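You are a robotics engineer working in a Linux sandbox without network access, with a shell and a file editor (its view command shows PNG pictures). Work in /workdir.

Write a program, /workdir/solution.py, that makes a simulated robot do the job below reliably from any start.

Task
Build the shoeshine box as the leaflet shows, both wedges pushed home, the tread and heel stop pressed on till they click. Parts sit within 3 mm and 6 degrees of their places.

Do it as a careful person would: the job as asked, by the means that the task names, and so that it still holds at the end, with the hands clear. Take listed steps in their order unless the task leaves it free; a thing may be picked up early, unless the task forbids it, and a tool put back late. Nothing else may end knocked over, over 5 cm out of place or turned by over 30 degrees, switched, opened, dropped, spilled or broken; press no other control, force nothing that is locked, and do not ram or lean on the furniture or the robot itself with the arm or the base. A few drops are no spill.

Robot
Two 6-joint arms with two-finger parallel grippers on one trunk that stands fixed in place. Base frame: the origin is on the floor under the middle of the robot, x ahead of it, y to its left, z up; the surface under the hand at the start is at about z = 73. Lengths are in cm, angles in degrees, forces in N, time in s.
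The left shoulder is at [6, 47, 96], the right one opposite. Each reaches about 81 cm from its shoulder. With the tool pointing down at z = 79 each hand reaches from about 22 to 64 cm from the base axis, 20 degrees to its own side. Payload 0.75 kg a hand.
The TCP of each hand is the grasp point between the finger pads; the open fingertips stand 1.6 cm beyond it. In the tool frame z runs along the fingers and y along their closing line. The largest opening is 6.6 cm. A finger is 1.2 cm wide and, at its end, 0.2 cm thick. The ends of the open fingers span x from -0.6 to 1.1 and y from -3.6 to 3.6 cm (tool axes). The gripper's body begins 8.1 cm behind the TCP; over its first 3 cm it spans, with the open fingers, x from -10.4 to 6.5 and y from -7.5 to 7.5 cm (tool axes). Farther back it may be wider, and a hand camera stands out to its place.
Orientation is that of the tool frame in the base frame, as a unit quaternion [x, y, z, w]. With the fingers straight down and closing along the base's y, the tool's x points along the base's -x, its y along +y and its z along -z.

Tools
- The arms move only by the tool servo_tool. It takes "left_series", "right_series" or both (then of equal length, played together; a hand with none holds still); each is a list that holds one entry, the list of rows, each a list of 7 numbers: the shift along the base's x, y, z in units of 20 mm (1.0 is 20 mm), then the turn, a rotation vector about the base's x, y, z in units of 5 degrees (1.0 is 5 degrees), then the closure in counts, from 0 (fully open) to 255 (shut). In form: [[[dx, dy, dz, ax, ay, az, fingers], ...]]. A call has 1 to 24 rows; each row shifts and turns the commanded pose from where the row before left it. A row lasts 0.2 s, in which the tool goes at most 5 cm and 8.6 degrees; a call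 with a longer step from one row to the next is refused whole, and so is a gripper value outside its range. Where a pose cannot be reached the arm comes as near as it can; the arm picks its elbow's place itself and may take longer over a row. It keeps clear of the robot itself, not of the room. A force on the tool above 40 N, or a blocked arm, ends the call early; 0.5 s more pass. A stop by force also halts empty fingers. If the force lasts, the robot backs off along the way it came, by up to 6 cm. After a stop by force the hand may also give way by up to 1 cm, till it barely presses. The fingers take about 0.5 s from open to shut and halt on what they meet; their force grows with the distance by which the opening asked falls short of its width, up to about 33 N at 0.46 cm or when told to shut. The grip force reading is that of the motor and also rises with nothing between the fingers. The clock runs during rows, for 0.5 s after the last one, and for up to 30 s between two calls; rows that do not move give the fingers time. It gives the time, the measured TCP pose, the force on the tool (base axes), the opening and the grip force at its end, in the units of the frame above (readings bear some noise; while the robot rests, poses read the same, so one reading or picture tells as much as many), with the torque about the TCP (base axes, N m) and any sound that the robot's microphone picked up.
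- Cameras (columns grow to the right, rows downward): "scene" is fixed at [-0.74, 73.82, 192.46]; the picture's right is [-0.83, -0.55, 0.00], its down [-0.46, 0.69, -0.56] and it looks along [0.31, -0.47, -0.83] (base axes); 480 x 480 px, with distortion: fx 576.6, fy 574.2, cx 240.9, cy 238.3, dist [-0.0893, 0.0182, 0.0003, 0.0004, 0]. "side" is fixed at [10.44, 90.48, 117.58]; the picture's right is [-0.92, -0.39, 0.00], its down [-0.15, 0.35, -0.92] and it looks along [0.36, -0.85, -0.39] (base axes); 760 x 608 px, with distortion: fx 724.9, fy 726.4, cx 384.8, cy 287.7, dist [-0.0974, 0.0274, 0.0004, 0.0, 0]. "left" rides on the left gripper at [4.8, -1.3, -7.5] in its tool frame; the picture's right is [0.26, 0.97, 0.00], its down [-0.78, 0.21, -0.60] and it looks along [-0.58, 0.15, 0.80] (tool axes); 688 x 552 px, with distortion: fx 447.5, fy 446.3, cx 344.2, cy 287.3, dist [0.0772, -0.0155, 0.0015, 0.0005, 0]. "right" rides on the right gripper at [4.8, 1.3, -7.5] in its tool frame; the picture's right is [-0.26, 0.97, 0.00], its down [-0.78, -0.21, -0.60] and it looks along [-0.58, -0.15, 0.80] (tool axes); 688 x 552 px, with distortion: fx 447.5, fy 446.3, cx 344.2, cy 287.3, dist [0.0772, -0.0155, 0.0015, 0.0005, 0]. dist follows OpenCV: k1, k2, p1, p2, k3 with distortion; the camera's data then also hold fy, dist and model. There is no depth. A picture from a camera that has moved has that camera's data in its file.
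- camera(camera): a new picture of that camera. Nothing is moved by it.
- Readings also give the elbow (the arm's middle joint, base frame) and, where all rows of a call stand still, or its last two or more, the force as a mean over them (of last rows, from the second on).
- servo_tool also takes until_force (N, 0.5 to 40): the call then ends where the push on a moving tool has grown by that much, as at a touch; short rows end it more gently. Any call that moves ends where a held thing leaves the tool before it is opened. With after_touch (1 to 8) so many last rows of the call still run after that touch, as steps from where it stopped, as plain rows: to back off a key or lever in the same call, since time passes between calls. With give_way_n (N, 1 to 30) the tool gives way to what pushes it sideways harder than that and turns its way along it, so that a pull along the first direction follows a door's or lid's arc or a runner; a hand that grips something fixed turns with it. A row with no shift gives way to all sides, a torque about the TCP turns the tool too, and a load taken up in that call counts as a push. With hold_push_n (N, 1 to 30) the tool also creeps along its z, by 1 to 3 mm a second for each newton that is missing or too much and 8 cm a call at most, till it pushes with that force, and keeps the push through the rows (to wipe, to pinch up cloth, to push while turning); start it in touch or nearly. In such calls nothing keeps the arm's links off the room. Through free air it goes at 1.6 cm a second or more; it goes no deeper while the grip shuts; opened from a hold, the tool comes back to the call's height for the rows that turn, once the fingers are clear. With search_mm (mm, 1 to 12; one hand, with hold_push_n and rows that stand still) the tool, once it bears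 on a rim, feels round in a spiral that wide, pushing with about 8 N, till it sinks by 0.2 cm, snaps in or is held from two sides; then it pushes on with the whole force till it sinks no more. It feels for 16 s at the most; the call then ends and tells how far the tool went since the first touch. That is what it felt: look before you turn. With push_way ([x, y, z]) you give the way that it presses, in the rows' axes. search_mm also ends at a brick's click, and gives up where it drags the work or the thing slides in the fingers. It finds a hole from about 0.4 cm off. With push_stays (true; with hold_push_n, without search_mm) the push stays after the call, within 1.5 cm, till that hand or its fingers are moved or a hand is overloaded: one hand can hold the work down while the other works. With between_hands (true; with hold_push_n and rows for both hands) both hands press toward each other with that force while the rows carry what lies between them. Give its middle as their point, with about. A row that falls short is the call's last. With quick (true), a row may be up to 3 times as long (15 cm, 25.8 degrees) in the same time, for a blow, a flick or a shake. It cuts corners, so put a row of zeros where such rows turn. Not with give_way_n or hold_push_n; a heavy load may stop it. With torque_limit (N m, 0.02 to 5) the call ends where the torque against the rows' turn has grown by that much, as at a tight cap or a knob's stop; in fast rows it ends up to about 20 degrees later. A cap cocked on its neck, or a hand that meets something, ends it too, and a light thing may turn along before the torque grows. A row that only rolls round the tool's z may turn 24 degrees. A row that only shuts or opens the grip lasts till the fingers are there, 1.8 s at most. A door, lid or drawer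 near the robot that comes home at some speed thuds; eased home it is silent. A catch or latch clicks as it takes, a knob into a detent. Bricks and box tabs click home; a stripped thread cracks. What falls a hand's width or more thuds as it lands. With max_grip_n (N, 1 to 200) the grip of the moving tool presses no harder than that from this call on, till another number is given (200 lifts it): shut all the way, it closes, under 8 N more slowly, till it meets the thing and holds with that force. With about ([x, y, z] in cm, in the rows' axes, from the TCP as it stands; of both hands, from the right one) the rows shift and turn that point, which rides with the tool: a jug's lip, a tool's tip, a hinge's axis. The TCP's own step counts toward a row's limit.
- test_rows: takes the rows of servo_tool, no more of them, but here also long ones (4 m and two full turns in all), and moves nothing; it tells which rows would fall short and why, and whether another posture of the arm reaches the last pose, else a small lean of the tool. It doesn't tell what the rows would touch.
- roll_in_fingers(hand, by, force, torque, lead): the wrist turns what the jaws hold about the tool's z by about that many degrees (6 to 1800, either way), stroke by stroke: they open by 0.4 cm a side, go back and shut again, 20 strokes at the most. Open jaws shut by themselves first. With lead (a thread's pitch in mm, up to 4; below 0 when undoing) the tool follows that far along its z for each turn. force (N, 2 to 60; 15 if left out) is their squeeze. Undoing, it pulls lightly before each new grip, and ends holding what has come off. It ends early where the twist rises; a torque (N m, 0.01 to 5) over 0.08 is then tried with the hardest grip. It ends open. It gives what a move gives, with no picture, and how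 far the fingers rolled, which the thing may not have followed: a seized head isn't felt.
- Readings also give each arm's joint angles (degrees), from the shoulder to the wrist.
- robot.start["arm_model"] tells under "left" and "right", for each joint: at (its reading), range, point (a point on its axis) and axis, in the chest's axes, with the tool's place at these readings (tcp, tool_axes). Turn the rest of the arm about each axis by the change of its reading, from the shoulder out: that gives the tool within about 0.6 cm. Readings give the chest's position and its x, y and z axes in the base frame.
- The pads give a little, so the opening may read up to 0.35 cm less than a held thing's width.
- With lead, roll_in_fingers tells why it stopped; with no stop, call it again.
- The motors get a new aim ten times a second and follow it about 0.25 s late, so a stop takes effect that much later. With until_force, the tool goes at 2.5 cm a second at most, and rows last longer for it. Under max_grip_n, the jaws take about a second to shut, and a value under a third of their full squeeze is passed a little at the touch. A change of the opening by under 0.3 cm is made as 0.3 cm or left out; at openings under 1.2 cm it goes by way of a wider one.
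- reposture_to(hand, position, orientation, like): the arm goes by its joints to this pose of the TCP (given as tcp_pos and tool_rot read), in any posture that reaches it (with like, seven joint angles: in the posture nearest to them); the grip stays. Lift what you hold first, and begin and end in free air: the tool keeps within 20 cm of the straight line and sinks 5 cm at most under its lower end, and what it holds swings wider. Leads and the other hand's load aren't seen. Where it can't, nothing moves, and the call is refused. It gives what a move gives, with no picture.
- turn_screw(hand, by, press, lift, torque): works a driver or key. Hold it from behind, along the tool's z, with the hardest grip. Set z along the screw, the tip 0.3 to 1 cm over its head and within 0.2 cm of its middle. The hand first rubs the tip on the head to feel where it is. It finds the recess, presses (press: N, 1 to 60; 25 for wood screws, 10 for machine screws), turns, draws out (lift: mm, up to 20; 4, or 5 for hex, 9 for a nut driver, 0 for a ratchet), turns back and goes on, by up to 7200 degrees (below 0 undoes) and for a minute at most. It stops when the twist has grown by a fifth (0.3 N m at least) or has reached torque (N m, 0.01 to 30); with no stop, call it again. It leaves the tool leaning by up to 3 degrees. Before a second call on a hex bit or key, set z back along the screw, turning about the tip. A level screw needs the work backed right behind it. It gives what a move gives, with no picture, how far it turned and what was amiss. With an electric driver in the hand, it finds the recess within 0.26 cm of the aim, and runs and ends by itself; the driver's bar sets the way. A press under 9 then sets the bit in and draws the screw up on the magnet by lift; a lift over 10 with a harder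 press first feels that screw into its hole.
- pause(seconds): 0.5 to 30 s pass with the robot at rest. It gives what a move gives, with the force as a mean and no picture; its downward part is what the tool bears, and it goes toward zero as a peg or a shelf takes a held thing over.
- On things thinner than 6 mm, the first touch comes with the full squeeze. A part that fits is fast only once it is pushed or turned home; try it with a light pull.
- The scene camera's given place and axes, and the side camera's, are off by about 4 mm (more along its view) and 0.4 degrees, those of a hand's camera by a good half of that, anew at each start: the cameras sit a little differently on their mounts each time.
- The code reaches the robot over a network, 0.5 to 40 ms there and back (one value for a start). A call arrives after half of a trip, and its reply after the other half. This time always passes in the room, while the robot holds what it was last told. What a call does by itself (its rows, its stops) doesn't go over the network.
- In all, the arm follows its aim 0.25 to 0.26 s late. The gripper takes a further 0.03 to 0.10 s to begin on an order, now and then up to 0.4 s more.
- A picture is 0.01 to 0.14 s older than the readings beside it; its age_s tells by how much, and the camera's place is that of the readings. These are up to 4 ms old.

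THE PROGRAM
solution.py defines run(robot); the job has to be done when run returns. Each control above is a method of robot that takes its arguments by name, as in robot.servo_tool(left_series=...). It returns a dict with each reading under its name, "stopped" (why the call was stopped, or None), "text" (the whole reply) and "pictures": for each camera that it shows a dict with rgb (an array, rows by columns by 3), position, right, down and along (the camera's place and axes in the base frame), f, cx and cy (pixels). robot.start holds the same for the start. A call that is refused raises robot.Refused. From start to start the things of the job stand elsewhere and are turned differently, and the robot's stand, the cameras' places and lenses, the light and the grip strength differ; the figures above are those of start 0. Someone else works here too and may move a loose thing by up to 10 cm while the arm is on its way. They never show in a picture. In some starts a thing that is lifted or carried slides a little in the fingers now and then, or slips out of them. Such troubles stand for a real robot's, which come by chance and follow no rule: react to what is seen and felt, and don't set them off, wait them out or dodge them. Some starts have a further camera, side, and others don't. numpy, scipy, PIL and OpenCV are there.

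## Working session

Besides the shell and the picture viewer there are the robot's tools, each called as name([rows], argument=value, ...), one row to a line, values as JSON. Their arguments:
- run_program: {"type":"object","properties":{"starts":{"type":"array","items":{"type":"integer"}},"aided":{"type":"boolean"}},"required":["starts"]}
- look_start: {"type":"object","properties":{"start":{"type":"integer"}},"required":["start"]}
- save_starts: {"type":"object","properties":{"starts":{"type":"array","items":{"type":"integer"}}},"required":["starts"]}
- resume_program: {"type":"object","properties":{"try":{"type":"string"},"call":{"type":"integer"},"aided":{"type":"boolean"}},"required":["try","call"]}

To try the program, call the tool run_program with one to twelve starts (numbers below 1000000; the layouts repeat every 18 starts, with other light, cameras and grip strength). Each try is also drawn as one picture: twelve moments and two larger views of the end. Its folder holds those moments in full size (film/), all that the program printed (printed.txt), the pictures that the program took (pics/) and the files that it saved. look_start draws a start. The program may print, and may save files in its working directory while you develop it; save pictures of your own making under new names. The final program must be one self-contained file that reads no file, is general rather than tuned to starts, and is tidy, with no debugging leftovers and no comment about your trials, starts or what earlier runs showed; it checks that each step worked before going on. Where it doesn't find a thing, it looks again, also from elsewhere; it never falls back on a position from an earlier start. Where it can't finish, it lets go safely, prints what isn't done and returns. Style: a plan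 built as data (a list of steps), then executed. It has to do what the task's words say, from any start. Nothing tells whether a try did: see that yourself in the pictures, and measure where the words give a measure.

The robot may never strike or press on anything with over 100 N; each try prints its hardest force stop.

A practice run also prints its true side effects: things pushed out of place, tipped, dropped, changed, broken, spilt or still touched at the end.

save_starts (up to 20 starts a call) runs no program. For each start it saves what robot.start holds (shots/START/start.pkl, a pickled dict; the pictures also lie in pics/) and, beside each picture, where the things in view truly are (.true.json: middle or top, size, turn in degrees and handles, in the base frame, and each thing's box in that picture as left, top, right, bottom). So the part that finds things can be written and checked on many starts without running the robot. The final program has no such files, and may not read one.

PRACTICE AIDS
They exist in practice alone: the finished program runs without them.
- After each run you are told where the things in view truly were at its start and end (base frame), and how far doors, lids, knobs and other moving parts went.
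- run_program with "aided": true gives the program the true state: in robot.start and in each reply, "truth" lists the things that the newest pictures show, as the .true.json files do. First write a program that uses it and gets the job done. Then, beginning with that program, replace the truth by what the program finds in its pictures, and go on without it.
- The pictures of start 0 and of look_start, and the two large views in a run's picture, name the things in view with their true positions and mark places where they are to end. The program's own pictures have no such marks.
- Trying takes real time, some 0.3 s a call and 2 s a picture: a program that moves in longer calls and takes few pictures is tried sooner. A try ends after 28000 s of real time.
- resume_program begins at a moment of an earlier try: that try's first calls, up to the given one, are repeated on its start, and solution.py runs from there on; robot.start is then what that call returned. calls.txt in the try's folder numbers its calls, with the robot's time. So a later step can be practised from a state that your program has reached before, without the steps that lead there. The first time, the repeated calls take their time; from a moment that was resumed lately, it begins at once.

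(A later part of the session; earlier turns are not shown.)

```bash
cd /workdir; cat > /tmp/e1.py <<'EOF'
exec(open('/tmp/ed.py').read())
block('55', 'def pick_up(shop, part, transfer, pose):', 'def gap_between(', '''def rename(arm, end, pose):
    """Counts the held part as that twin of itself which has this pose where it would have had the end pose."""
    twin = inverse(end) @ pose
    arm.held.pose, arm.grasp = arm.held.pose @ twin, arm.grasp @ twin


def pick_up(shop, part, transfer, pose):
    """Takes a part, so that the transfer ends with it in this pose."""
    part.pose = transfer.start
    note(" grasp", transfer.arm.side, part.kind.name, transfer.cost, transfer.grasp.width, (transfer.start @ transfer.grasp.pose)[:3, 2], (transfer.end @ transfer.grasp.pose)[:3, 2], transfer.arm.solve(transfer.end @ transfer.grasp.pose))
    shop.take(transfer.arm, part, transfer.grasp)
    rename(transfer.arm, transfer.end, pose)


def best_relay(shop, part, pose, shifts):
    """The cheapest way for one hand to pass a board to the other in the air, which then brings it to a pose.

    Returns the whole cost and the two transfers.
    """
    kind, around, random = part.kind, shop.scene.but(part), np.random.default_rng(0)
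    airs = frame(Rotation.random(3000, random).as_matrix(), random.uniform((30, -12, 88), (46, 18, 104), (3000, 3)))
    airs, own, best = airs @ frame(place=-kind.middle), [grasp.cost for grasp in GRASPS[kind]], (np.inf, None, None)

    def options(arm, there, passing):
        costs, twins = transfer_costs(shop, arm, kind, there, passing, around + [Thing(kind, there)])
        kept = np.argsort(costs + own)[:20]
        choices = [GRASPS[kind][g] for g in kept]
        return choices, twins[kept], hold_costs(shop.scene, arm, choices, airs, []) + (costs + own)[kept]

    def sweep(arm, tool):
        """The arm's postures as the hand comes or leaves, and what they cost."""
        q = arm.solve(np.array([backed(tool, far, 0) for far in (0, 4.5, STANDOFF)]))
        return q, strain(q).max()

    for giver, taker in (shop.arms, shop.arms[::-1]):
        (gives, starts, first), (takes, ends, second) = options(giver, part.pose, [LIFT * Z]), options(taker, pose, shifts)
        costs = np.nan_to_num(first[:, :, None] + second[:, None], nan=np.inf, posinf=np.inf) + EXTRA_MOVE
        for k, g, t in zip(*np.unravel_index(np.argsort(costs, None)[:600], costs.shape)):
            if not costs[k, g, t] < best[0]:
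                break
            (one, strained), (two, more) = sweep(giver, airs[k] @ gives[g].pose), sweep(taker, airs[k] @ takes[t].pose)
            cost = costs[k, g, t] + strained + more
            if (cost < best[0] and ball_gap(bulk(giver, one), np.vstack(bulk(taker, two))).min() > 0.5
                    and shop.scene.gaps(specks(carry(airs[k], kind.skin)), around) > 3.5
                    and min(shop.scene.room(a, q, WIDEST, around).min() for a, q in ((giver, one), (taker, two))) > 2):
                best = (cost, Transfer(cost, giver, gives[g], starts[g], airs[k]),
                        Transfer(cost, taker, takes[t], airs[k], ends[t]))
    return best


def relay(shop, part, first, second, pose):
    pick_up(shop, part, first, first.end)
    note(" relay", second.arm.side, second.grasp.width, first.end[:3, 3], (first.end @ second.grasp.pose)[:3, 2], second.arm.solve(first.end @ second.grasp.pose), second.arm.solve(second.end @ second.grasp.pose))
    shop.hand_over(first.arm, first.end, second.grasp)
    rename(second.arm, second.end, pose)


''')
block('55', 'def bring_within_reach(', None, '''def fetch(shop, part, pose, shifts, then=None, waiting=()):
    """Uncovers a part and moves it about till a hand holds it with a grasp that can bring it to a pose.

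    Given the things that will stand around then, the part is only put in a good place for that.
    """
    if part in waiting:
        raise Trouble(f"the {part.kind.name} is hemmed in")
    for other in lying_on(shop, part):
        move_aside(shop, other, (*waiting, part))
    shop.inspect(part)
    draw_rack_out(shop, part)
    for moves in range(7):
        direct = Transfer() if then else best_transfer(shop, part, pose, shifts)
        if direct.cost < EASY_ENOUGH:
            return pick_up(shop, part, direct, pose)
        cost, transfer, place, settled = best_stop(shop, part, pose, shifts, then or shop.scene.but(part), waiting)
        note(" direct", direct.cost, "stop", cost, place is not None and place[:3, 3])
        if part.kind in (END, SIDE, DIVIDER) and not then and cost > EASY_ENOUGH:
            whole, first, second = best_relay(shop, part, pose, shifts)
            note(" relaying", whole)
            if whole < min(direct.cost, cost + 4):
                return relay(shop, part, first, second, pose)
        if direct.cost < cost + 4:
            return pick_up(shop, part, direct, pose)
        if not transfer:
            loosen(shop, part, waiting)
            continue
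        pick_up(shop, part, transfer, place)
        shop.set_down(transfer.arm, place)
        part.pose = settled
        shop.inspect(part, 3)
        if then and (cost < HOPELESS or moves > 1):
            return None
    raise Trouble(f"no grasp takes the {part.kind.name} where it has to go")
''')
sub('60', 'bring_within_reach(shop, part, *foreseen(shop, part), waiting)', 'fetch(shop, part, *foreseen(shop, part), waiting)')
sub('60', '''        transfer = bring_within_reach(shop, part, pose, shifts)
        pick_up(shop, part, transfer, pose)
        arm = transfer.arm
''', '''        fetch(shop, part, pose, shifts)
        arm = next(arm for arm in shop.arms if arm.held)
''')
sub('50', 'LIFT, ABOVE_ALL, REACH_UP_THERE = 4.5, 107.0, 46.0', 'LIFT, STANDOFF, ABOVE_ALL, REACH_UP_THERE = 4.5, 9.0, 107.0, 46.0')
block('50', '    def reach_for(', '        group = Group([thing], lying(0.08, 3', '''    def reach_for(self, arm, thing, grasp):
        """Closes the fingers on a thing, after a last look from just above it."""
        above = backed(thing.pose @ grasp.pose, rise=grasp.rise)
        if not self.scene.room(arm, arm.solve(above), arm.opening, self.scene.things) > 0.5:
            self.rig.grip(arm, grasp.opening)
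        self.travel(arm, above)
        self.close_on(arm, thing, grasp)

    def close_on(self, arm, thing, grasp):
        rig, before = self.rig, thing.pose
''')
sub('50', '''    def check_grip(self, arm):''', '''    def hand_over(self, giver, pose, grasp):
        """Holds a part out in a pose, and has the other hand take it with a grasp."""
        rig, part, taker, straight = self.rig, giver.held, self.rig.other(giver), replace(grasp, rise=0.0)
        self.travel(giver, pose @ inverse(giver.grasp))
        self.check_grip(giver)
        views = self.look(taker, [part], carry(part.pose, grasp.pose[:3, 3]), 3, [self.picture(giver)])
        held = self.in_hand(giver)
        self.measure(views, [held])
        if self.has_slid(giver, views, held.support):
            self.measure(views, [self.in_hand(giver, 0.1, 1.2)])
        goal = part.pose @ grasp.pose
        with self.shunning(goal):
            if not self.go(taker, taker.solve(backed(goal, STANDOFF, 0)), 1, 0.5):
                raise Trouble(f"the {taker.side} arm finds no way")
        rig.slide(taker, backed(goal, rise=0), 0.8)
        self.close_on(taker, part, straight)
        giver.held, taker.grip = None, grasp
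        rig.grip(giver, giver.grip.opening)
        rig.slide(giver, backed(giver.tool, STANDOFF, 0), 0.8)
        self.park(giver)

    def check_grip(self, arm):''')
EOF
python /tmp/e1.py; sed -i 's/tr=bring_within_reach(shop,part,pose,shifts); pick_up(shop,part,tr,pose); tr.arm.held=None/fetch(shop,part,pose,shifts); [setattr(a,"held",None) for a in shop.arms]/' /tmp/dry.py; sed -i 's/tr=bring_within_reach(shop,part,pose,shifts); pick_up(shop,part,tr,pose)/fetch(shop,part,pose,shifts)/' /tmp/rec.py
python - <<'EOF'
s=open('/tmp/dry.py').read()
s=s.replace("    def let_go(s,arm)","    def hand_over(s,g,pose,grasp):\n        t=s.rig.other(g); t.held,g.held=g.held,None; t.held.pose=pose; t.grasp=inverse(grasp.pose)\n    def let_go(s,arm)")
s=s.replace("    elif w[0]==' direct'","    elif w[0]==' relaying': OUT.append('[%.0f]'%w[1])\n    elif w[0]==' relay': OUT.append('RELAY '+str(w[1:]))\n    elif w[0]==' direct'")
open('/tmp/dry.py','w').write(s)
EOF
timeout 500 python /tmp/rec.py "[('028_start86',637,SIDE)]"; grep -l "DROP \(side\|div\|end\)" runs/026*/out.txt; grep -h "DROP" runs/026*/out.txt
```

```text
028_start86 t18 (inf|inf), [22], L:side 22, RELAY ('right', 0.9, array([37.08, -9.47, 98.22]), array([ 0.14,  0.23, -0.96]), array([47.83, 14.43, 75.53,  3.06, 74.89, 29.83]), array([ 58.14,  48.88,  62.76,   9.57,  55.96, -36.65]))
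runs/026_start63/out.txt
runs/026_start64/out.txt
runs/026_start65/out.txt
runs/026_start72/out.txt
runs/026_start73/out.txt
 177 DROP end board 35 67 [ 67.7   24.82 117.98]
 234 DROP side board 25 30 [48.27  6.16 95.28]
 666 DROP divider 9 64 [43.46 28.98 90.11]
  88 DROP tread 12 29 [45.07 16.05 77.49]
 150 DROP pillar 13 24 [ 40.64 -18.69  82.12]
1265 DROP heel stop 14 27 [ 42.03 -18.05  91.47]
 144 DROP wedge 7 24 [ 42.2  -15.65  80.65]
 108 DROP pillar 29 39 [ 33.2  -24.83  81.78]
 641 DROP divider 4 30 [37.25 37.1  89.15]
 192 DROP end board 30 63 [ 67.43  22.87 120.16]
1195 DROP heel stop 6 17 [ 51.5  -26.67  80.95]
```

```bash
cd /workdir; cat > /tmp/q.py <<'EOF'
exec(open('/workdir/dev/lab.py').read())
import re
rows=[]
for run in [os.path.basename(f) for f in sorted(glob.glob('/workdir/runs/02[78]_start*'))]:
    L=readlog(f'/workdir/runs/{run}/log.pkl'); txt=open(f'/workdir/runs/{run}/out.txt').read().split('\n'); A=aims_of(L); out=[]
    for j,l in enumerate(txt):
        m=re.match(r' *(\d+) +grasp (\w+) (\w+)',l)
        if not m: continue
        h=m[2]; c=[int(x.split()[0]) for x in txt[j:j+12] if re.match(r' *\d+ +closed',x)]
        if not c: continue
        i=c[0]+3; P=[]
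        while i<len(L) and L[i][0]=='servo_tool':
            if h+'_series' in L[i][1] and A.get(i-1,{}).get(h) is not None:
                aim=A[i-1][h]
                for row in L[i][1][h+'_series'][0]: aim=nudged(aim,np.array(row[:6])*ROW_UNITS); P.append(aim[:3,3])
            i+=1
        if P:
            P=np.array(P); rows.append((m[3],len(P),P[:,0].max(),P[:,2].max(),P[:,0].min()))
            if len(P)>42 or P[:,0].max()>60 or P[:,2].max()>108: out.append('%s %d x%.0f z%.0f'%rows[-1][:4])
    print(run,out); del L
for k in sorted({r[0] for r in rows}):
    R=np.array([r[1:] for r in rows if r[0]==k]); print(k,len(R),'steps',np.percentile(R[:,0],[50,90,100]),'maxx',np.percentile(R[:,1],[50,90,100]),'maxz',np.percentile(R[:,2],[50,90,100]))
EOF
timeout 550 python /tmp/q.py
```

```text
027_start74 ['end 54 x51 z110', 'end 31 x57 z116', 'side 54 x52 z114', 'side 56 x40 z100', 'divider 66 x52 z113', 'divider 62 x60 z128', 'wedge 55 x48 z95', 'footrest 46 x47 z105', 'tread 43 x46 z113', 'heel 55 x48 z102']
027_start75 ['tread 54 x55 z83', 'bridge 58 x40 z99', 'end 30 x64 z110', 'end 25 x69 z105', 'side 55 x49 z136', 'side 49 x45 z108', 'divider 51 x53 z116', 'divider 59 x59 z122', 'bridge 50 x47 z106', 'wedge 52 x51 z131', 'pillar 35 x47 z109', 'footrest 54 x64 z124', 'heel 48 x47 z113']
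027_start76 ['tread 47 x44 z87', 'end 58 x55 z109', 'side 51 x49 z106', 'side 48 x37 z108', 'wedge 49 x48 z96', 'pillar 43 x43 z104', 'footrest 49 x43 z106', 'tread 50 x42 z107']
027_start77 ['end 36 x68 z109', 'end 28 x63 z105', 'side 33 x53 z111', 'divider 33 x52 z109', 'bridge 38 x43 z113', 'bridge 49 x45 z132', 'pillar 27 x63 z106', 'pillar 26 x63 z105', 'footrest 49 x54 z122']
027_start78 ['end 70 x62 z124', 'side 60 x38 z103', 'divider 50 x51 z102', 'divider 59 x61 z126', 'wedge 43 x43 z100', 'footrest 47 x44 z106', 'heel 32 x44 z113']
027_start79 ['end 35 x53 z108', 'side 50 x47 z107', 'side 45 x35 z110', 'divider 59 x58 z127', 'bridge 46 x41 z108', 'wedge 50 x40 z120', 'heel 54 x40 z113']
027_start80 ['bridge 48 x42 z109', 'end 54 x55 z109', 'end 32 x60 z108', 'side 56 x39 z106', 'divider 68 x52 z113', 'divider 63 x61 z127', 'bridge 63 x43 z115', 'wedge 56 x52 z102', 'footrest 59 x43 z113', 'tread 53 x50 z115']
027_start81 ['side 56 x54 z102', 'side 52 x36 z111', 'bridge 48 x42 z111', 'wedge 52 x35 z93', 'pillar 36 x42 z121', 'footrest 50 x42 z112', 'heel 52 x56 z102']
027_start82 ['end 36 x62 z124', 'side 50 x54 z115', 'side 61 x41 z105', 'divider 49 x56 z112', 'divider 58 x61 z127', 'tread 56 x49 z89', 'wedge 43 x55 z118', 'wedge 49 x47 z100', 'pillar 23 x62 z105', 'footrest 48 x54 z123']
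028_start83 ['pillar 44 x42 z82', 'end 54 x55 z109', 'end 68 x60 z105', 'side 55 x62 z112', 'side 54 x36 z104', 'divider 52 x47 z116', 'bridge 28 x42 z112', 'pillar 58 x59 z127', 'pillar 63 x58 z129', 'footrest 54 x42 z115', 'heel 44 x42 z109']
028_start84 ['bridge 51 x31 z100', 'end 54 x54 z110', 'side 53 x44 z102', 'divider 33 x47 z110', 'bridge 52 x41 z103', 'wedge 42 x43 z111', 'wedge 46 x42 z101', 'wedge 64 x50 z96', 'pillar 36 x49 z115', 'footrest 24 x45 z111', 'tread 48 x50 z111', 'heel 43 x43 z93', 'heel 49 x41 z107']
028_start85 ['end 26 x62 z100', 'side 62 x44 z103', 'divider 35 x51 z110', 'bridge 28 x47 z111', 'wedge 45 x38 z94', 'pillar 42 x47 z110', 'footrest 51 x35 z101']
028_start86 ['tread 49 x40 z84', 'side 54 x53 z109']
028_start87 ['wedge 45 x36 z85', 'end 61 x63 z142', 'side 48 x48 z102', 'divider 54 x49 z98', 'pillar 70 x59 z105', 'footrest 49 x42 z106']
028_start88 ['end 64 x61 z121', 'side 59 x39 z105', 'divider 50 x54 z111', 'divider 60 x59 z127', 'wedge 63 x36 z83', 'footrest 49 x43 z105', 'heel 35 x43 z114']
028_start89 ['end 59 x54 z110', 'side 51 x50 z107', 'side 55 x37 z98', 'divider 52 x50 z98', 'wedge 67 x42 z93', 'wedge 44 x45 z96', 'pillar 58 x63 z100', 'footrest 50 x43 z106', 'tread 50 x43 z107', 'heel 37 x43 z114']
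028_start90 []
028_start91 ['bridge 51 x37 z100', 'end 60 x59 z145', 'side 53 x51 z116', 'side 49 x43 z103', 'divider 57 x61 z127', 'pillar 68 x66 z105', 'tread 47 x60 z124', 'heel 54 x43 z106']
bridge 22 steps [33.  51.9 63. ] maxx [42.31 46.3  47.44] maxz [105.89 112.93 132.04]
divider 33 steps [49.  61.6 68. ] maxx [51.21 60.51 60.86] maxz [109.21 126.91 127.53]
end 36 steps [33.  60.5 70. ] maxx [56.2  62.96 69.06] maxz [106.06 122.43 144.67]
footrest 20 steps [48.5 54.  59. ] maxx [43.6  54.02 64.14] maxz [105.81 122.48 123.82]
heel 29 steps [35.  52.4 55. ] maxx [43.6  48.37 59.94] maxz [102.09 113.19 113.7 ]
pillar 37 steps [32. 58. 70.] maxx [54.34 62.34 66.02] maxz [103.41 111.91 129.45]
side 35 steps [51.  57.8 62. ] maxx [47.3  53.47 61.63] maxz [105.44 112.93 136.11]
tread 29 steps [27.  50.6 56. ] maxx [46.84 54.73 60.22] maxz [101.04 111.75 124.12]
wedge 53 steps [35. 52. 67.] maxx [43.28 50.74 59.89] maxz [ 95.49 106.49 130.71]
```

```bash
cd /workdir; cat > /tmp/mkcases.py <<'EOF'
exec(open('/workdir/dev/lab.py').read())
import re
cases=[]
for run in ['027_start74','027_start75','027_start77','027_start78','028_start83','028_start87','028_start91','028_start85']:
    L=readlog(f'/workdir/runs/{run}/log.pkl'); txt=open(f'/workdir/runs/{run}/out.txt').read().split('\n')
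    for j,l in enumerate(txt):
        m=re.match(r' *(\d+) +grasp (\w+) (\w+)',l)
        if not m: continue
        h=m[2]; c=[int(x.split()[0]) for x in txt[j:j+12] if re.match(r' *\d+ +closed',x)]
        if not c: continue
        c=c[0]; i=c+3
        while i<len(L) and L[i][0]=='servo_tool': i+=1
        shop=ck(run,c)
        if not shop.box: continue
        arm=shop.rig.arms[h]; other=shop.rig.other(arm); tool=arm.linkage.forward(readq(L[c][2],h))
        near=[t for t in shop.loose() if t.kind.name.startswith(m[3])]
        part=min(near,key=lambda t:t.distance(carry(tool,PAD)[None])[0])
        if part.distance(carry(tool,PAD)[None])[0]>1: continue
        last=L[i-1][2]
        cases.append((run,c,h,shop.scene.things.index(part),inverse(tool)@part.pose,readq(L[c+2][2],h),readq(last,h),readq(last,other.side),L[c][2][h+'_opening']))
    del L
pickle.dump(cases,open('/tmp/carries.pkl','wb')); print(len(cases))
EOF
timeout 550 python /tmp/mkcases.py; cat > /tmp/carry.py <<'EOF'
exec(open('/workdir/dev/lab.py').read())
cases=pickle.load(open('/tmp/carries.pkl','rb'))[eval(sys.argv[1])]; R=[]
for run,c,h,k,grasp,q0,q1,qo,op in cases:
    shop=ck(run,c); arm=shop.rig.arms[h]; other=shop.rig.other(arm); arm.held=shop.scene.things[k]; arm.grasp=grasp; arm.q=q0; other.q=qo; arm.opening=op; arm.closure=255; other.held=None
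    t0=time.process_time(); P=route(shop.scene,arm,q1,other); dt=time.process_time()-t0
    if P is None: print(run,c,'none'); continue
    T=arm.linkage.forward(P); M=carry(T@grasp,arm.held.kind.middle[None])[:,0]
    g=shop.scene.room(arm,P,op,shop.scene.but(arm.held),specks(carry(grasp,arm.held.kind.skin)))
    R.append((len(P),M[:,0].max(),M[:,2].max(),M[:,2].mean(),g[6:-6].min() if len(g)>13 else 4,dt))
    if len(sys.argv)>2: print(run,c,h[0],arm.held.kind.name[:5],q0.round(),q1.round(),'n %d x %.0f zmax %.0f zmean %.0f gap %.1f t %.1f'%R[-1],'minx %.0f'%M[:,0].min())
print('mean',np.mean(R,0),'90%',np.percentile(R,90,axis=0),'max',np.max(R,0))
EOF
timeout 550 python /tmp/carry.py "slice(0,None,3)" v
```

```text
117
027_start74 149 l end b [ 34.   9. 118. -78.  26. -85.] [39. 42. 79. 93. 45. 62.] n 52 x 66 zmax 132 zmean 106 gap 4.0 t 0.7 minx 45
027_start74 335 l side  [ 42.   9. 125.  -9.  51. -45.] [ 52.  43.  55.   2.  75. 143.] n 53 x 41 zmax 102 zmean 96 gap 3.8 t 1.1 minx 28
027_start74 525 r heel  [ 47.  16. 124.   4.  40. 144.] [ 33.  39.  88.   3.  55. 125.] n 8 x 45 zmax 79 zmean 78 gap 4.0 t 0.2 minx 30
027_start74 694 r wedge [  33.   29.  104.   -8.   47. -102.] [ 31.  33.  70.  10.  76. 117.] n 58 x 48 zmax 98 zmean 91 gap 4.0 t 0.5 minx 42
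027_start74 971 r tread [  9.   8. 144.  22.  48.  17.] [54. 42. 96. 80. 29. 72.] n 24 x 33 zmax 83 zmean 80 gap 3.9 t 0.3 minx 24
027_start74 1185 r heel  [ 23.  33. 101.  38.  43.  89.] [  25.   32.   82.   79.   63. -105.] n 55 x 48 zmax 104 zmean 96 gap 4.0 t 0.5 minx 42
027_start75 392 l side  [14. 30. 94. 27. 58. 83.] [ 60.  49.  61.  14.  51. 147.] n 53 x 51 zmax 133 zmean 106 gap 2.9 t 1.5 minx 33
027_start75 603 l divid [15. 50. 53.  8. 76. 96.] [  52.   48.   46.   -5.   82. -126.] n 58 x 58 zmax 132 zmean 108 gap 4.0 t 0.8 minx 46
027_start75 850 r wedge [  13.   27.  107.   -1.   46. -121.] [ 34.  28.  77.  -1.  75. -51.] n 21 x 47 zmax 98 zmean 89 gap 3.5 t 0.3 minx 44
027_start75 1078 r footr [ 12.  19. 131. -44.  45. -40.] [ 40.  38.  54.  23.  70. 130.] n 49 x 51 zmax 109 zmean 97 gap 4.0 t 0.8 minx 38
027_start77 138 l end b [ 15.  31.  78.   4.  25. -12.] [  41.   38.   81.   81.   41. -108.] n 35 x 67 zmax 101 zmean 96 gap 4.0 t 0.9 minx 42
027_start77 387 l side  [  9.  16. 114.   7.  49.  72.] [ 55.  40.  60.   2.  71. 142.] n 31 x 41 zmax 96 zmean 89 gap 2.6 t 0.6 minx 33
027_start77 588 l bridg [ 62.  43.  77.   3.  52. -37.] [ -6. -25. 109.  -0.  90.  -0.] n 36 x 39 zmax 112 zmean 103 gap 4.0 t 1.5 minx 29
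027_start77 913 r pilla [ 14.  46.  75.  38.  36. -70.] [ 57.  42.  53. -11.  49.  10.] n 27 x 63 zmax 101 zmean 93 gap 4.0 t 0.4 minx 43
027_start77 1244 r tread [  10.   31.  116.   85.   45. -138.] [ 45.  43.  53.  42.  55. -68.] n 27 x 48 zmax 104 zmean 96 gap 4.0 t 0.3 minx 43
027_start78 207 l end b [ 18.  36.  59.   0.  84. -78.] [30. 17. 96. 20. 56. 23.] n 35 x 55 zmax 100 zmean 95 gap 3.6 t 0.4 minx 41
027_start78 416 l divid [   4.   32.   93.   35.   60. -111.] [ 63.  49.  49. -28.  71.  72.] n 48 x 53 zmax 132 zmean 107 gap 4.0 t 0.8 minx 43
027_start78 626 r wedge [ 38.  26. 109.   7.  41. 126.] [ 65.  41.  84.   2.  49. 151.] n 21 x 38 zmax 91 zmean 85 gap 3.3 t 0.3 minx 26
027_start78 960 r pilla [ 21.  37.  85. -11.  46.  28.] [50. 37. 55. -2. 74. -1.] n 23 x 56 zmax 102 zmean 93 gap 3.0 t 0.4 minx 42
027_start78 1161 r heel  [  -7.   29.  103.    7.   52. -130.] [  62.   42.   82.    3.   63. -144.] n 31 x 46 zmax 88 zmean 86 gap 4.0 t 1.0 minx 27
028_start83 368 l end b [  12.   39.   52.    1.   82. -150.] [ 28.  16.  97.  33.  56. 105.] n 70 x 61 zmax 99 zmean 96 gap 4.0 t 0.8 minx 39
028_start83 559 l divid [ 32.  40.  79. -17.  84. -34.] [ -4. -24. 108.  -1.  90.   2.] n 17 x 45 zmax 106 zmean 97 gap 4.0 t 0.2 minx 30
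028_start83 783 r bridg [ 60.  32. 100.  17.  39. 135.] [ 47.  39.  51.  13.  81. 141.] n 28 x 41 zmax 101 zmean 95 gap 3.7 t 1.5 minx 26
028_start83 1148 r pilla [20. 34. 96. 39. 61. 63.] [  58.   38.   58.  -15.   61. -140.] n 58 x 52 zmax 106 zmean 97 gap 3.2 t 0.9 minx 37
028_start83 1322 r tread [  8.  20. 122.  55.  37.  78.] [ 47.  39.  49.  23.  71. 139.] n 25 x 46 zmax 99 zmean 95 gap 4.0 t 0.4 minx 39
028_start87 307 l end b [ 8. 33. 62. -2. 78. 18.] [ 34.  14.  97.  11.  61. 125.] n 36 x 59 zmax 100 zmean 95 gap 4.0 t 0.4 minx 39
028_start87 508 l divid [ -2.  23. 104.  28.  53.  81.] [  64.   47.   49.  -21.   75. -108.] n 52 x 48 zmax 95 zmean 91 gap 2.7 t 0.5 minx 41
028_start87 695 l wedge [ 41.  18. 123.  -9.  43. 136.] [ 41.  22.  87.  -5.  76. 138.] n 18 x 40 zmax 98 zmean 90 gap 3.1 t 0.2 minx 30
028_start87 947 r pilla [  18.   41.   77.  -14.   53. -131.] [ 48.  36.  59.   7.  76. 149.] n 71 x 59 zmax 107 zmean 95 gap 4.0 t 0.7 minx 39
028_start87 1134 r heel  [ 21.  23. 114.   0.  28.  -1.] [28. 26. 98. 90. 65. 60.] n 26 x 47 zmax 111 zmean 96 gap 4.0 t 0.3 minx 39
028_start91 352 l side  [ 34.  19. 113. -18.  65. 146.] [ 41.  46.  52.  17.  66. -46.] n 52 x 48 zmax 105 zmean 97 gap 3.7 t 1.8 minx 34
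028_start91 556 l divid [ 24.  29.  92.  -7.  63. -52.] [  55.   34.   71.   -7.   70. -116.] n 29 x 46 zmax 107 zmean 96 gap 3.3 t 0.6 minx 38
028_start91 781 r wedge [28. 33. 99. 30. 46. 78.] [ 30.  21.  91.  23.  58. 102.] n 16 x 43 zmax 98 zmean 90 gap 3.4 t 0.3 minx 38
028_start91 996 r footr [ -0.  11. 149.  65.  31.  38.] [ 46.  37.  56.  25.  67. 122.] n 33 x 44 zmax 104 zmean 97 gap 4.0 t 0.7 minx 31
028_start91 1233 r heel  [ 38.  25. 115.  30.  43.  65.] [ 56.  35. 111. -39.  68. 148.] n 22 x 33 zmax 85 zmean 80 gap 2.7 t 0.2 minx 30
028_start85 370 l side  [  -8.   19.  117.   37.   58. -129.] [ 35.  59.  29.  27.  75. -61.] n 32 x 58 zmax 100 zmean 94 gap 4.0 t 0.9 minx 40
028_start85 599 l divid [ 17.  23. 102.  -7.  56. -76.] [  48.   40.   60.   -5.   75. -133.] n 28 x 48 zmax 100 zmean 94 gap 3.3 t 0.5 minx 43
028_start85 860 r wedge [ 16.  31. 101. -12.  48.  96.] [ 36.  31.  73.   4.  70. -58.] n 39 x 51 zmax 98 zmean 88 gap 3.4 t 0.3 minx 45
028_start85 1088 r footr [ 10.  32. 110.  40.  57.  43.] [ -6. -24. 106.   1.  94.  -1.] n 18 x 40 zmax 108 zmean 95 gap 4.0 t 0.2 minx 29
mean [ 36.28  48.79 103.17  94.08   3.67   0.64] 90% [ 58.    59.09 115.78 103.33   4.     1.19] max [ 71.    67.35 132.93 108.4    4.     1.8 ]
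```

```bash
cd /workdir; cp -r src /tmp/src_a; cat > /tmp/e1.py <<'EOF'
exec(open('/tmp/ed.py').read())
block('40', '    def risk(path):', '    def over(ends):', '''    def risk(path):
        """The length of a path, in which steps count more where a load could fall far or out of reach."""
        x, _, z = carry(arm.linkage.forward(path) @ arm.grasp, arm.held.kind.middle[None])[:, 0].T
        return (1 + (inland - x).clip(0) + (x - 52).clip(0) / 3 + (z - 92).clip(0) / 5).sum()

    def risk_with_grazing(path):
        return risk(path) + ((FAR - gaps(path[::2])[:, 0]) ** 2).sum()

''')
block('40', '        for _ in range(80):\n            middle = ends.mean(0)', '    path = over(np.array([arm.q, goal]))', '''        for _ in range(150 if arm.held else 80):
            middle = ends.mean(0) + random.normal((0, -14, 0, 0, 0, 0), (14, 12, 14, 12, 12, 12))
            first, last = (raised(k, random.uniform(0, 12), random.uniform(0, 8)) for k in (0, 1))
            ways.append([first, middle, last])
        paths = (stepped(arm, [ends[0], *way, ends[1]]) for way in ways if np.isfinite(way).all())
        if not arm.held:
            return next(filter(free, paths), None)
        return min(itertools.islice(filter(free, sorted(paths, key=risk)), 6), key=risk_with_grazing, default=None)

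''')
EOF
python /tmp/e1.py; timeout 550 python /tmp/carry.py "slice(0,None,3)" v | cut -c1-150
```

```text
027_start74 149 l end b [ 34.   9. 118. -78.  26. -85.] [39. 42. 79. 93. 45. 62.] n 52 x 54 zmax 97 zmean 92 gap 3.1 t 2.0 minx 45
027_start74 335 l side  [ 42.   9. 125.  -9.  51. -45.] [ 52.  43.  55.   2.  75. 143.] n 53 x 41 zmax 93 zmean 90 gap 3.2 t 2.0 minx 26
027_start74 525 r heel  [ 47.  16. 124.   4.  40. 144.] [ 33.  39.  88.   3.  55. 125.] n 8 x 45 zmax 79 zmean 78 gap 4.0 t 0.6 minx 30
027_start74 694 r wedge [  33.   29.  104.   -8.   47. -102.] [ 31.  33.  70.  10.  76. 117.] n 54 x 48 zmax 94 zmean 88 gap 3.2 t 0.8 minx 33
027_start74 971 r tread [  9.   8. 144.  22.  48.  17.] [54. 42. 96. 80. 29. 72.] n 26 x 32 zmax 81 zmean 80 gap 3.9 t 0.6 minx 25
027_start74 1185 r heel  [ 23.  33. 101.  38.  43.  89.] [  25.   32.   82.   79.   63. -105.] n 49 x 48 zmax 102 zmean 89 gap 4.0 t 1.1 minx 32
027_start75 392 l side  [14. 30. 94. 27. 58. 83.] [ 60.  49.  61.  14.  51. 147.] n 32 x 48 zmax 93 zmean 90 gap 2.9 t 2.2 minx 23
027_start75 603 l divid [15. 50. 53.  8. 76. 96.] [  52.   48.   46.   -5.   82. -126.] n 64 x 59 zmax 100 zmean 96 gap 2.4 t 1.7 minx 44
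027_start75 850 r wedge [  13.   27.  107.   -1.   46. -121.] [ 34.  28.  77.  -1.  75. -51.] n 24 x 47 zmax 93 zmean 90 gap 4.0 t 0.6 minx 40
027_start75 1078 r footr [ 12.  19. 131. -44.  45. -40.] [ 40.  38.  54.  23.  70. 130.] n 44 x 46 zmax 100 zmean 90 gap 2.2 t 1.6 minx 37
027_start77 138 l end b [ 15.  31.  78.   4.  25. -12.] [  41.   38.   81.   81.   41. -108.] n 34 x 67 zmax 106 zmean 97 gap 4.0 t 1.3 minx 44
027_start77 387 l side  [  9.  16. 114.   7.  49.  72.] [ 55.  40.  60.   2.  71. 142.] n 28 x 41 zmax 91 zmean 88 gap 3.4 t 0.9 minx 33
027_start77 588 l bridg [ 62.  43.  77.   3.  52. -37.] [ -6. -25. 109.  -0.  90.  -0.] n 36 x 39 zmax 109 zmean 99 gap 4.0 t 2.9 minx 29
027_start77 913 r pilla [ 14.  46.  75.  38.  36. -70.] [ 57.  42.  53. -11.  49.  10.] n 28 x 63 zmax 98 zmean 90 gap 3.0 t 0.9 minx 43
027_start77 1244 r tread [  10.   31.  116.   85.   45. -138.] [ 45.  43.  53.  42.  55. -68.] n 24 x 49 zmax 99 zmean 94 gap 2.2 t 0.9 minx 44
027_start78 207 l end b [ 18.  36.  59.   0.  84. -78.] [30. 17. 96. 20. 56. 23.] n 32 x 55 zmax 94 zmean 92 gap 2.8 t 1.1 minx 41
027_start78 416 l divid [   4.   32.   93.   35.   60. -111.] [ 63.  49.  49. -28.  71.  72.] n 48 x 50 zmax 98 zmean 93 gap 2.1 t 1.9 minx 42
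027_start78 626 r wedge [ 38.  26. 109.   7.  41. 126.] [ 65.  41.  84.   2.  49. 151.] n 22 x 37 zmax 90 zmean 85 gap 3.3 t 0.6 minx 26
027_start78 960 r pilla [ 21.  37.  85. -11.  46.  28.] [50. 37. 55. -2. 74. -1.] n 24 x 55 zmax 97 zmean 92 gap 3.3 t 0.8 minx 42
027_start78 1161 r heel  [  -7.   29.  103.    7.   52. -130.] [  62.   42.   82.    3.   63. -144.] n 31 x 46 zmax 88 zmean 86 gap 4.0 t 1.3 minx 27
028_start83 368 l end b [  12.   39.   52.    1.   82. -150.] [ 28.  16.  97.  33.  56. 105.] n 64 x 60 zmax 99 zmean 95 gap 3.1 t 1.7 minx 33
028_start83 559 l divid [ 32.  40.  79. -17.  84. -34.] [ -4. -24. 108.  -1.  90.   2.] n 17 x 45 zmax 106 zmean 97 gap 4.0 t 0.5 minx 30
028_start83 783 r bridg [ 60.  32. 100.  17.  39. 135.] [ 47.  39.  51.  13.  81. 141.] n 20 x 41 zmax 97 zmean 90 gap 2.8 t 1.5 minx 25
028_start83 1148 r pilla [20. 34. 96. 39. 61. 63.] [  58.   38.   58.  -15.   61. -140.] n 56 x 52 zmax 102 zmean 90 gap 4.0 t 1.4 minx 37
028_start83 1322 r tread [  8.  20. 122.  55.  37.  78.] [ 47.  39.  49.  23.  71. 139.] n 25 x 46 zmax 99 zmean 95 gap 4.0 t 0.8 minx 39
028_start87 307 l end b [ 8. 33. 62. -2. 78. 18.] [ 34.  14.  97.  11.  61. 125.] n 33 x 59 zmax 94 zmean 93 gap 3.2 t 1.1 minx 39
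028_start87 508 l divid [ -2.  23. 104.  28.  53.  81.] [  64.   47.   49.  -21.   75. -108.] n 51 x 53 zmax 93 zmean 91 gap 4.0 t 1.2 minx 41
028_start87 695 l wedge [ 41.  18. 123.  -9.  43. 136.] [ 41.  22.  87.  -5.  76. 138.] n 16 x 40 zmax 95 zmean 90 gap 4.0 t 0.5 minx 31
028_start87 947 r pilla [  18.   41.   77.  -14.   53. -131.] [ 48.  36.  59.   7.  76. 149.] n 74 x 58 zmax 103 zmean 90 gap 1.9 t 1.4 minx 38
028_start87 1134 r heel  [ 21.  23. 114.   0.  28.  -1.] [28. 26. 98. 90. 65. 60.] n 27 x 47 zmax 100 zmean 89 gap 3.0 t 0.6 minx 35
028_start91 352 l side  [ 34.  19. 113. -18.  65. 146.] [ 41.  46.  52.  17.  66. -46.] n 52 x 50 zmax 96 zmean 92 gap 2.7 t 2.3 minx 34
028_start91 556 l divid [ 24.  29.  92.  -7.  63. -52.] [  55.   34.   71.   -7.   70. -116.] n 26 x 51 zmax 98 zmean 91 gap 2.7 t 1.2 minx 39
028_start91 781 r wedge [28. 33. 99. 30. 46. 78.] [ 30.  21.  91.  23.  58. 102.] n 12 x 43 zmax 93 zmean 88 gap 4.0 t 0.6 minx 38
028_start91 996 r footr [ -0.  11. 149.  65.  31.  38.] [ 46.  37.  56.  25.  67. 122.] n 29 x 45 zmax 99 zmean 93 gap 2.8 t 1.0 minx 30
028_start91 1233 r heel  [ 38.  25. 115.  30.  43.  65.] [ 56.  35. 111. -39.  68. 148.] n 24 x 33 zmax 87 zmean 82 gap 4.0 t 0.7 minx 31
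028_start85 370 l side  [  -8.   19.  117.   37.   58. -129.] [ 35.  59.  29.  27.  75. -61.] n 33 x 57 zmax 99 zmean 92 gap 3.5 t 1.6 minx 39
028_start85 599 l divid [ 17.  23. 102.  -7.  56. -76.] [  48.   40.   60.   -5.   75. -133.] n 28 x 48 zmax 100 zmean 94 gap 3.3 t 1.3 minx 43
028_start85 860 r wedge [ 16.  31. 101. -12.  48.  96.] [ 36.  31.  73.   4.  70. -58.] n 38 x 51 zmax 94 zmean 87 gap 1.7 t 0.7 minx 46
028_start85 1088 r footr [ 10.  32. 110.  40.  57.  43.] [ -6. -24. 106.   1.  94.  -1.] n 18 x 40 zmax 108 zmean 95 gap 4.0 t 0.5 minx 29
mean [34.77 48.45 96.49 90.56  3.27  1.18] 90% [ 54.4   58.62 103.88  95.19   4.     2.01] max [ 74.    67.16 108.87  99.09   4.     2.87]
```

```bash
cd /workdir; cat > /tmp/e1.py <<'EOF'
exec(open('/tmp/ed.py').read())
sub('40', 'risk(path) + ((FAR - gaps(path[::2])[:, 0]) ** 2).sum()', 'risk(path) + 4 * ((FAR - gaps(path[::2])[:, 0]) ** 2).sum()')
sub('40', 'sorted(paths, key=risk)), 6)', 'sorted(paths, key=risk)), 9)')
EOF
python /tmp/e1.py; timeout 550 python /tmp/carry.py "slice(0,None,3)" v | cut -c1-150 | awk '{for(i=1;i<=NF;i++) if($i=="gap") printf "%s ", $(i+1)} /mean \[/{print}'; sed -n '/^def route/,/^def backed/p' src/40_planning.py
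```

```text
3.1 3.2 3.7 3.2 3.9 4.0 2.9 2.8 4.0 2.7 4.0 3.4 4.0 3.0 3.6 4.0 4.0 4.0 3.3 3.7 3.1 4.0 2.8 4.0 3.1 4.0 3.1 4.0 3.4 4.0 2.7 3.1 4.0 4.0 4.0 4.0 3.3 2.6 4.0 mean [35.36 48.66 97.36 91.18  3.53  1.43] 90% [ 54.4   58.18 104.42  95.17   4.     2.25] max [ 71.    67.16 108.87  99.09   4.     3.02]
def route(scene, arm, goal, other):
    """A path of joint angles to the goal that keeps clear of all things and of the other arm, or None."""
    things, random = scene.but(arm.held, other.held), np.random.default_rng(0)
    load = specks(carry(arm.grasp, arm.held.kind.skin)) if arm.held else None
    opening, obstacle = max(arm.opening, WIDEST * (1 - arm.closure / 255)), bulk(other, other.q)

    inland = scene.surroundings.edge + 8 if arm.held else 0

    def gaps(path):
        return np.c_[scene.room(arm, path, opening, things, load), ball_gap(bulk(arm, path), obstacle) - 1.5]

    def risk(path):
        """The length of a path, in which steps count more where a load could fall far or out of reach."""
        x, _, z = carry(arm.linkage.forward(path) @ arm.grasp, arm.held.kind.middle[None])[:, 0].T
        return (1 + (inland - x).clip(0) + (x - 52).clip(0) / 3 + (z - 92).clip(0) / 5).sum()

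    def risk_with_grazing(path):
        return risk(path) + 4 * ((FAR - gaps(path[::2])[:, 0]) ** 2).sum()

    def over(ends):
        """The simplest way from one posture to another that gains room on leaving them."""
        tools, end_gaps = arm.linkage.forward(ends), gaps(ends)

        def free(path):
            if not np.isfinite(strain(path[1:-1])).all() and np.isfinite(strain(ends)).all():
                return False
            far = np.linalg.norm(arm.linkage.forward(path)[:, None, :3, 3] - tools[:, :3, 3], axis=-1)
            needed = np.minimum((end_gaps - 0.3 + 0.15 * far[..., None]).min(1), 1.8)
            return all((gaps(path[k::4]) >= needed[k::4]).all() for k in range(min(4, len(path))))

        def raised(k, lift, pull):
            inward = X if tools[k, 0, 3] < inland else unit((arm.linkage.shoulder - tools[k, :3, 3]) * (1, 1, 0))
            return arm.solve(shifted(tools[k], lift * Z + pull * inward))

        ways = [[]] + [[raised(0, a, a / 3), raised(1, b, b / 3)] for a, b in
                       ((3, 3), (7, 1), (1, 7), (7, 7), (13, 2), (2, 13), (13, 7), (7, 13), (13, 13), (20, 7), (7, 20))]
        for _ in range(150 if arm.held else 80):
            middle = ends.mean(0) + random.normal((0, -14, 0, 0, 0, 0), (14, 12, 14, 12, 12, 12))
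            first, last = (raised(k, random.uniform(0, 12), random.uniform(0, 8)) for k in (0, 1))
            ways.append([first, middle, last])
        paths = (stepped(arm, [ends[0], *way, ends[1]]) for way in ways if np.isfinite(way).all())
        if not arm.held:
            return next(filter(free, paths), None)
        return min(itertools.islice(filter(free, sorted(paths, key=risk)), 9), key=risk_with_grazing, default=None)

    path = over(np.array([arm.q, goal]))
    if path is not None:
        return path
    first, last = (np.array(way_out(arm, q, gaps, random)) for q in (arm.q, goal))
    if all((gaps(stops) >= np.minimum(gaps(stops[:1]) - 0.05, 0.4)).all() for stops in (first, last)):
        path = over(np.array([first[-1], last[-1]]))
    if path is not None:
        return np.vstack([stepped(arm, [arm.q, *first], 0.5), path, stepped(arm, [last[-1], *last[::-1]], 0.5)])
    return None


def backed(tool, far=4.5, rise=1.0):
```

```bash
cd /workdir; cat > /tmp/mc.py <<'EOF'
import sys; _a=sys.argv[1:]; sys.argv[1]='[]'
exec(open('/tmp/dry.py').read())
import re
def fall(kind,pose,others,r):
    """quasi-static drop with friction-like damping"""
    P=np.vstack([kind.skin,kind.hull]); near=[o for o in others if np.linalg.norm((o.middle-carry(pose,kind.middle))[:2])<o.kind.reach+kind.reach+4]
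    OS=np.vstack([o.skin for o in near]+[np.zeros((1,3))])
    def pen(p):
        W=carry(p,P); d=W[:,2]-TABLE
        for o in near: d=np.minimum(d,o.distance(W))
        L=carry(inverse(p),OS); L=L[(np.abs(L-kind.middle)<kind.half+.3).all(1)]
        return min(d.min(),kind.distance(L).min() if len(L) else 9)
    while pen(shifted(pose,-0.3*Z))>0: pose=shifted(pose,-0.3*Z)
    for k in range(700):
        s=0.3 if k<450 else 0.08
        tw=r.normal(0,1,6)*np.r_[.25*s,.25*s,.3*s,np.array([1,1,.3])*s*57/kind.reach*r.choice([1,3])]; tw[2]=-abs(tw[2])-0.35*np.hypot(*tw[:2])
        p=motions(tw[None],carry(pose,kind.middle))[0]@pose
        if pen(p)>-0.03: pose=p
    return pose
def case(run,kind,seed):
    txt=open(f'/workdir/runs/{run}/out.txt').read(); r=np.random.default_rng(seed)
    calls=[int(c) for c in re.findall(r'(\d+) ==== checkpoint put in the '+kind.name,txt)]
    real=ck(run,int(r.choice(calls))); shop=Dry(0); shop.scene=real.scene; shop.site=real.site; shop.rack_drawn=True
    for a in shop.arms: a.grip=None
    seat=[s for s in SEATS[kind] if not seated(shop,s)][0]; goal=target(shop,kind,seat)
    part=min(shop.loose(kind),key=lambda t:np.linalg.norm(t.middle-goal[:3,3]))
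    u=r.uniform(0,1); xy=(part.middle*(1-u)+goal[:3,3]*u)[:2]+r.normal(0,3,2); xy[0]=max(xy[0],shop.scene.surroundings.edge+4)
    roll=r.choice([80,-80]) if kind in (END,SIDE,DIVIDER) else r.choice([0,180])+r.normal(0,10) if kind in (BRIDGE,FOOTREST,TREAD) else r.choice([0,85,-85,85,180])
    yaw=heading(goal)+r.normal(0,35) if kind in (SIDE,BRIDGE,FOOTREST) else r.uniform(0,360)
    pose=at(*xy,0,yaw)@kind.resting(turn(X,roll),97)
    part.pose=fall(kind,pose,shop.scene.but(part),r)
    return shop,part,seat
if __name__=='__main__':
  RUNS=['027_start%d'%k for k in range(74,83)]+['028_start%d'%k for k in (83,84,87,88,89,91)]
  for kind,seed in eval(_a[0]):
    run=RUNS[seed%len(RUNS)]; t0=time.process_time(); shop,part,seat=case(run,kind,seed); OUT.clear(); before=part.pose; t1=time.process_time()
    cv2.imwrite(f'/tmp/mc_{kind.name[:4]}{seed}.png',label(planview(shop,[part],4),kind.name[:4]+str(seed)))
    info='%s %s at %s z-axis %s on %s'%(kind.name,seed,part.middle.round(),part.pose[2,:3].round(2),[o.kind.name[:4] for o in shop.scene.but(part) if gap_between([part],[o])<0.15])
    def inspect(t,*a,shop=shop):
        Dry.inspect(shop,t)
        if t.kind.reach>4 or t.kind is PILLAR: t.pose=fall(t.kind,shifted(t.pose,0.05*Z),shop.scene.but(t),np.random.default_rng(1)) if OUT and OUT[-1].startswith('RAKE') else t.pose
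    shop.inspect=inspect
    try:
        pose,shifts=approach(kind,target(shop,kind,seat)); fetch(shop,part,pose,shifts)
    except Trouble as e: OUT.append('FAIL '+str(e))
    print(info,'t%.0f+%.0f'%(t1-t0,time.process_time()-t1),', '.join(o[:5] if o.startswith('RELAY') else o for o in OUT),flush=True)
EOF
(timeout 560 python /tmp/mc.py "[(k,s) for s in range(10) for k in (END,SIDE)]" > /tmp/mc1.txt 2>&1 &) ; timeout 560 python /tmp/mc.py "[(k,s) for s in range(10) for k in (DIVIDER,BRIDGE,FOOTREST)]" > /tmp/mc2.txt 2>&1; sleep 5; cat /tmp/mc1.txt /tmp/mc2.txt | sort | cut -c1-220
```

```text
bridge 0 at [39.  1. 82.] z-axis [ 0.   -0.1   0.99] on ['side', 'divi', 'end ', 'end '] t1+0 L:brid 2
bridge 1 at [41. 15. 82.] z-axis [-0.29  0.43 -0.86] on ['end ', 'rack'] t1+0 L:brid 6
bridge 2 at [30.  2. 79.] z-axis [-0.28 -0.25  0.93] on ['side', 'end '] t1+0 L:brid 2
bridge 3 at [34. 36. 74.] z-axis [0. 0. 1.] on [] t0+0 L:brid 4
bridge 4 at [42.  7. 93.] z-axis [ 0.    0.27 -0.96] on ['end '] t1+0 L:brid 2
bridge 5 at [33.  1. 82.] z-axis [-0.    0.09 -1.  ] on ['side', 'divi', 'end '] t1+0 L:brid 1
bridge 6 at [39. -9. 84.] z-axis [ 0.    0.97 -0.25] on ['side', 'divi', 'divi', 'end '] t1+1 (inf|inf), FAIL no hand gets at the bridge
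bridge 7 at [36.  2. 82.] z-axis [ 0.  0. -1.] on ['side', 'side', 'divi', 'divi', 'end '] t1+1 L:brid 1
bridge 8 at [31. -5. 75.] z-axis [-0.11 -0.01 -0.99] on ['trea'] t1+0 L:brid 1
bridge 9 at [40. -5. 88.] z-axis [-0.5   0.35 -0.79] on ['side', 'divi', 'end '] t1+0 R:brid 3
divider 0 at [48. 24. 76.] z-axis [-0.29 -0.95 -0.14] on ['rack', 'floo'] t1+29 (inf|inf), [32], L:divi 32, RELAY
divider 1 at [48. -7. 82.] z-axis [-0.54 -0.42  0.73] on ['side', 'end ', 'floo'] t0+4 (inf|5), R:divi 3, R:divi 1
divider 2 at [40. 23. 74.] z-axis [ 0.08  0.99 -0.07] on ['floo', 'wedg'] t1+38 (inf|53), [28], L:divi 28, RELAY
divider 3 at [55. 26. 75.] z-axis [ 0.18  0.98 -0.07] on ['rack'] t0+24 (inf|53), [31], L:divi 31, RELAY
divider 4 at [50. 22. 74.] z-axis [-0.04 -1.   -0.09] on ['rack', 'floo'] t1+27 (inf|59), [29], L:divi 29, RELAY
divider 5 at [41. 12. 85.] z-axis [0.   0.12 0.99] on ['side', 'side', 'end '] t1+1 L:divi 6
divider 6 at [36. 17. 75.] z-axis [ 0.03 -1.    0.07] on ['rack', 'floo', 'brid'] t1+17 (inf|88), [23], L:divi 23, RELAY
divider 7 at [40.  6. 81.] z-axis [-0.53 -0.7  -0.48] on ['side', 'divi', 'end ', 'floo'] t1+27 (inf|57), [30], R:divi 30, RELAY
divider 8 at [41.  5. 82.] z-axis [-0.01  1.    0.01] on ['side', 'divi', 'end '] t1+8 (inf|17), [23], L:divi 15, L:divi 1
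divider 9 at [39. 23. 76.] z-axis [-0.26 -0.96  0.  ] on [] t1+16 (inf|56), [25], L:divi 25, RELAY
end board 0 at [57. 25. 77.] z-axis [-0.29 -0.95 -0.13] on ['divi', 'floo'] t1+2 (inf|inf), [34], L:end  34, RELAY
end board 1 at [ 48. -15.  75.] z-axis [ 0.03 -1.   -0.01] on ['floo'] t1+13 (16|20), [29], R:end  16
end board 2 at [44. 26. 75.] z-axis [-0.01  1.   -0.06] on ['rack', 'floo'] t1+5 (inf|7), L:divi 3, (inf|22), [24], L:end  24, RELAY
end board 3 at [60. 28. 78.] z-axis [-0.43  0.79 -0.44] on ['rack'] t1+2 (inf|inf), [36], L:end  36, RELAY
end board 4 at [55. 24. 78.] z-axis [ 0.37 -0.81 -0.46] on ['rack'] t1+2 (inf|inf), [28], L:end  28, RELAY
end board 5 at [42. 18. 79.] z-axis [-0.01 -0.89  0.45] on ['floo'] t1+0 L:end  1
end board 6 at [42. 13. 80.] z-axis [-0.08 -0.86 -0.51] on ['divi', 'floo'] t1+15 (inf|92), [23], L:end  23, RELAY
end board 7 at [41. 15. 75.] z-axis [ 0.   -1.    0.01] on ['floo'] t1+0 L:end  15
end board 8 at [41. 13. 78.] z-axis [-0.41  0.87 -0.28] on ['side', 'floo'] t1+3 (inf|30), [30], R:end  30, RELAY
end board 9 at [46. 23. 81.] z-axis [-0.02 -1.   -0.08] on ['side'] t1+5 (18|24), [21], L:end  18
footrest 0 at [ 37. -35.  75.] z-axis [-0.07  0.23 -0.97] on ['fitt'] t0+0 R:foot 4
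footrest 1 at [ 44. -25.  74.] z-axis [ 0. -0. -1.] on [] t1+0 R:foot 4
footrest 2 at [ 27. -20.  74.] z-axis [-0.07 -0.1   0.99] on ['fitt'] t1+0 R:foot 2
footrest 3 at [ 28. -26.  74.] z-axis [ 0.  0. -1.] on [] t1+0 R:foot 7
footrest 4 at [40.  5. 84.] z-axis [-0.03  0.98  0.18] on ['divi', 'divi', 'end '] t1+0 (inf|inf), FAIL no hand gets at the footrest
footrest 5 at [35. -4. 84.] z-axis [ 0.01  0.78 -0.62] on ['side', 'divi', 'end '] t1+0 (inf|inf), FAIL no hand gets at the footrest
footrest 6 at [ 42. -29.  74.] z-axis [-0.  0. -1.] on [] t1+0 R:foot 3
footrest 7 at [ 38. -14.  74.] z-axis [-0.  0.  1.] on [] t1+0 (inf|inf), FAIL no hand gets at the footrest
footrest 8 at [ 31. -24.  74.] z-axis [ 0. -0. -1.] on [] t1+0 R:foot 5
footrest 9 at [ 40. -11.  93.] z-axis [ 0.22  0.37 -0.9 ] on ['pill'] t1+0 R:foot 4
side board 0 at [35. 22. 78.] z-axis [ 0.22 -0.97 -0.12] on ['divi', 'brid'] t1+3 (inf|inf), [22], L:side 22, RELAY
side board 1 at [53. -5. 75.] z-axis [ 0. -1.  0.] on ['floo'] t0+3 (inf|27), [35], R:side 17, R:side 7
side board 2 at [27. 23. 74.] z-axis [-0.    0.96 -0.29] on ['floo'] t1+12 (inf|inf), [inf], RAKE side, (inf|inf), [inf], FAIL no hand gets at the side board
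side board 3 at [42. 30. 76.] z-axis [0.09 1.   0.03] on ['floo'] t1+36 (inf|45), [21], L:side 21, RELAY
side board 4 at [41. 21. 79.] z-axis [ 0.27 -0.85  0.45] on ['divi', 'floo', 'brid'] t1+4 (inf|18), [21], L:side 21, RELAY
side board 5 at [32. 10. 75.] z-axis [-0.02 -1.   -0.02] on ['floo', 'brid'] t1+15 (inf|inf), [22], R:side 22, RELAY
side board 6 at [34. 18. 82.] z-axis [-0.05 -0.92 -0.39] on ['side', 'end '] t1+20 (inf|57), [24], L:side 24, RELAY
side board 7 at [32.  3. 75.] z-axis [-0.   -1.   -0.05] on ['end ', 'end ', 'floo', 'brid'] t1+51 (inf|inf), [inf], RAKE side, (inf|56), [20], R:side 20, RELAY
side board 8 at [35.  1. 75.] z-axis [0.03 1.   0.  ] on ['floo', 'brid'] t1+4 (inf|inf), [inf], FAIL no hand gets at the side board
```

```bash
cd /workdir; cat /tmp/mc1.txt | tail -1 | cut -c1-200; python - <<'EOF'
import cv2,numpy as np
ims=[cv2.imread(f'/tmp/mc_{n}.png') for n in ('foot7','side2','side8','side7','foot4','foot5')]
cv2.imwrite('/tmp/a.png',np.vstack([np.hstack(ims[:3]),np.hstack(ims[3:])]))
EOF
```

```text
side board 9 at [37. 23. 81.] z-axis [ 0.25 -0.92  0.29] on ['side'] t1+21 (inf|51), [23], L:side 23, RELAY
```

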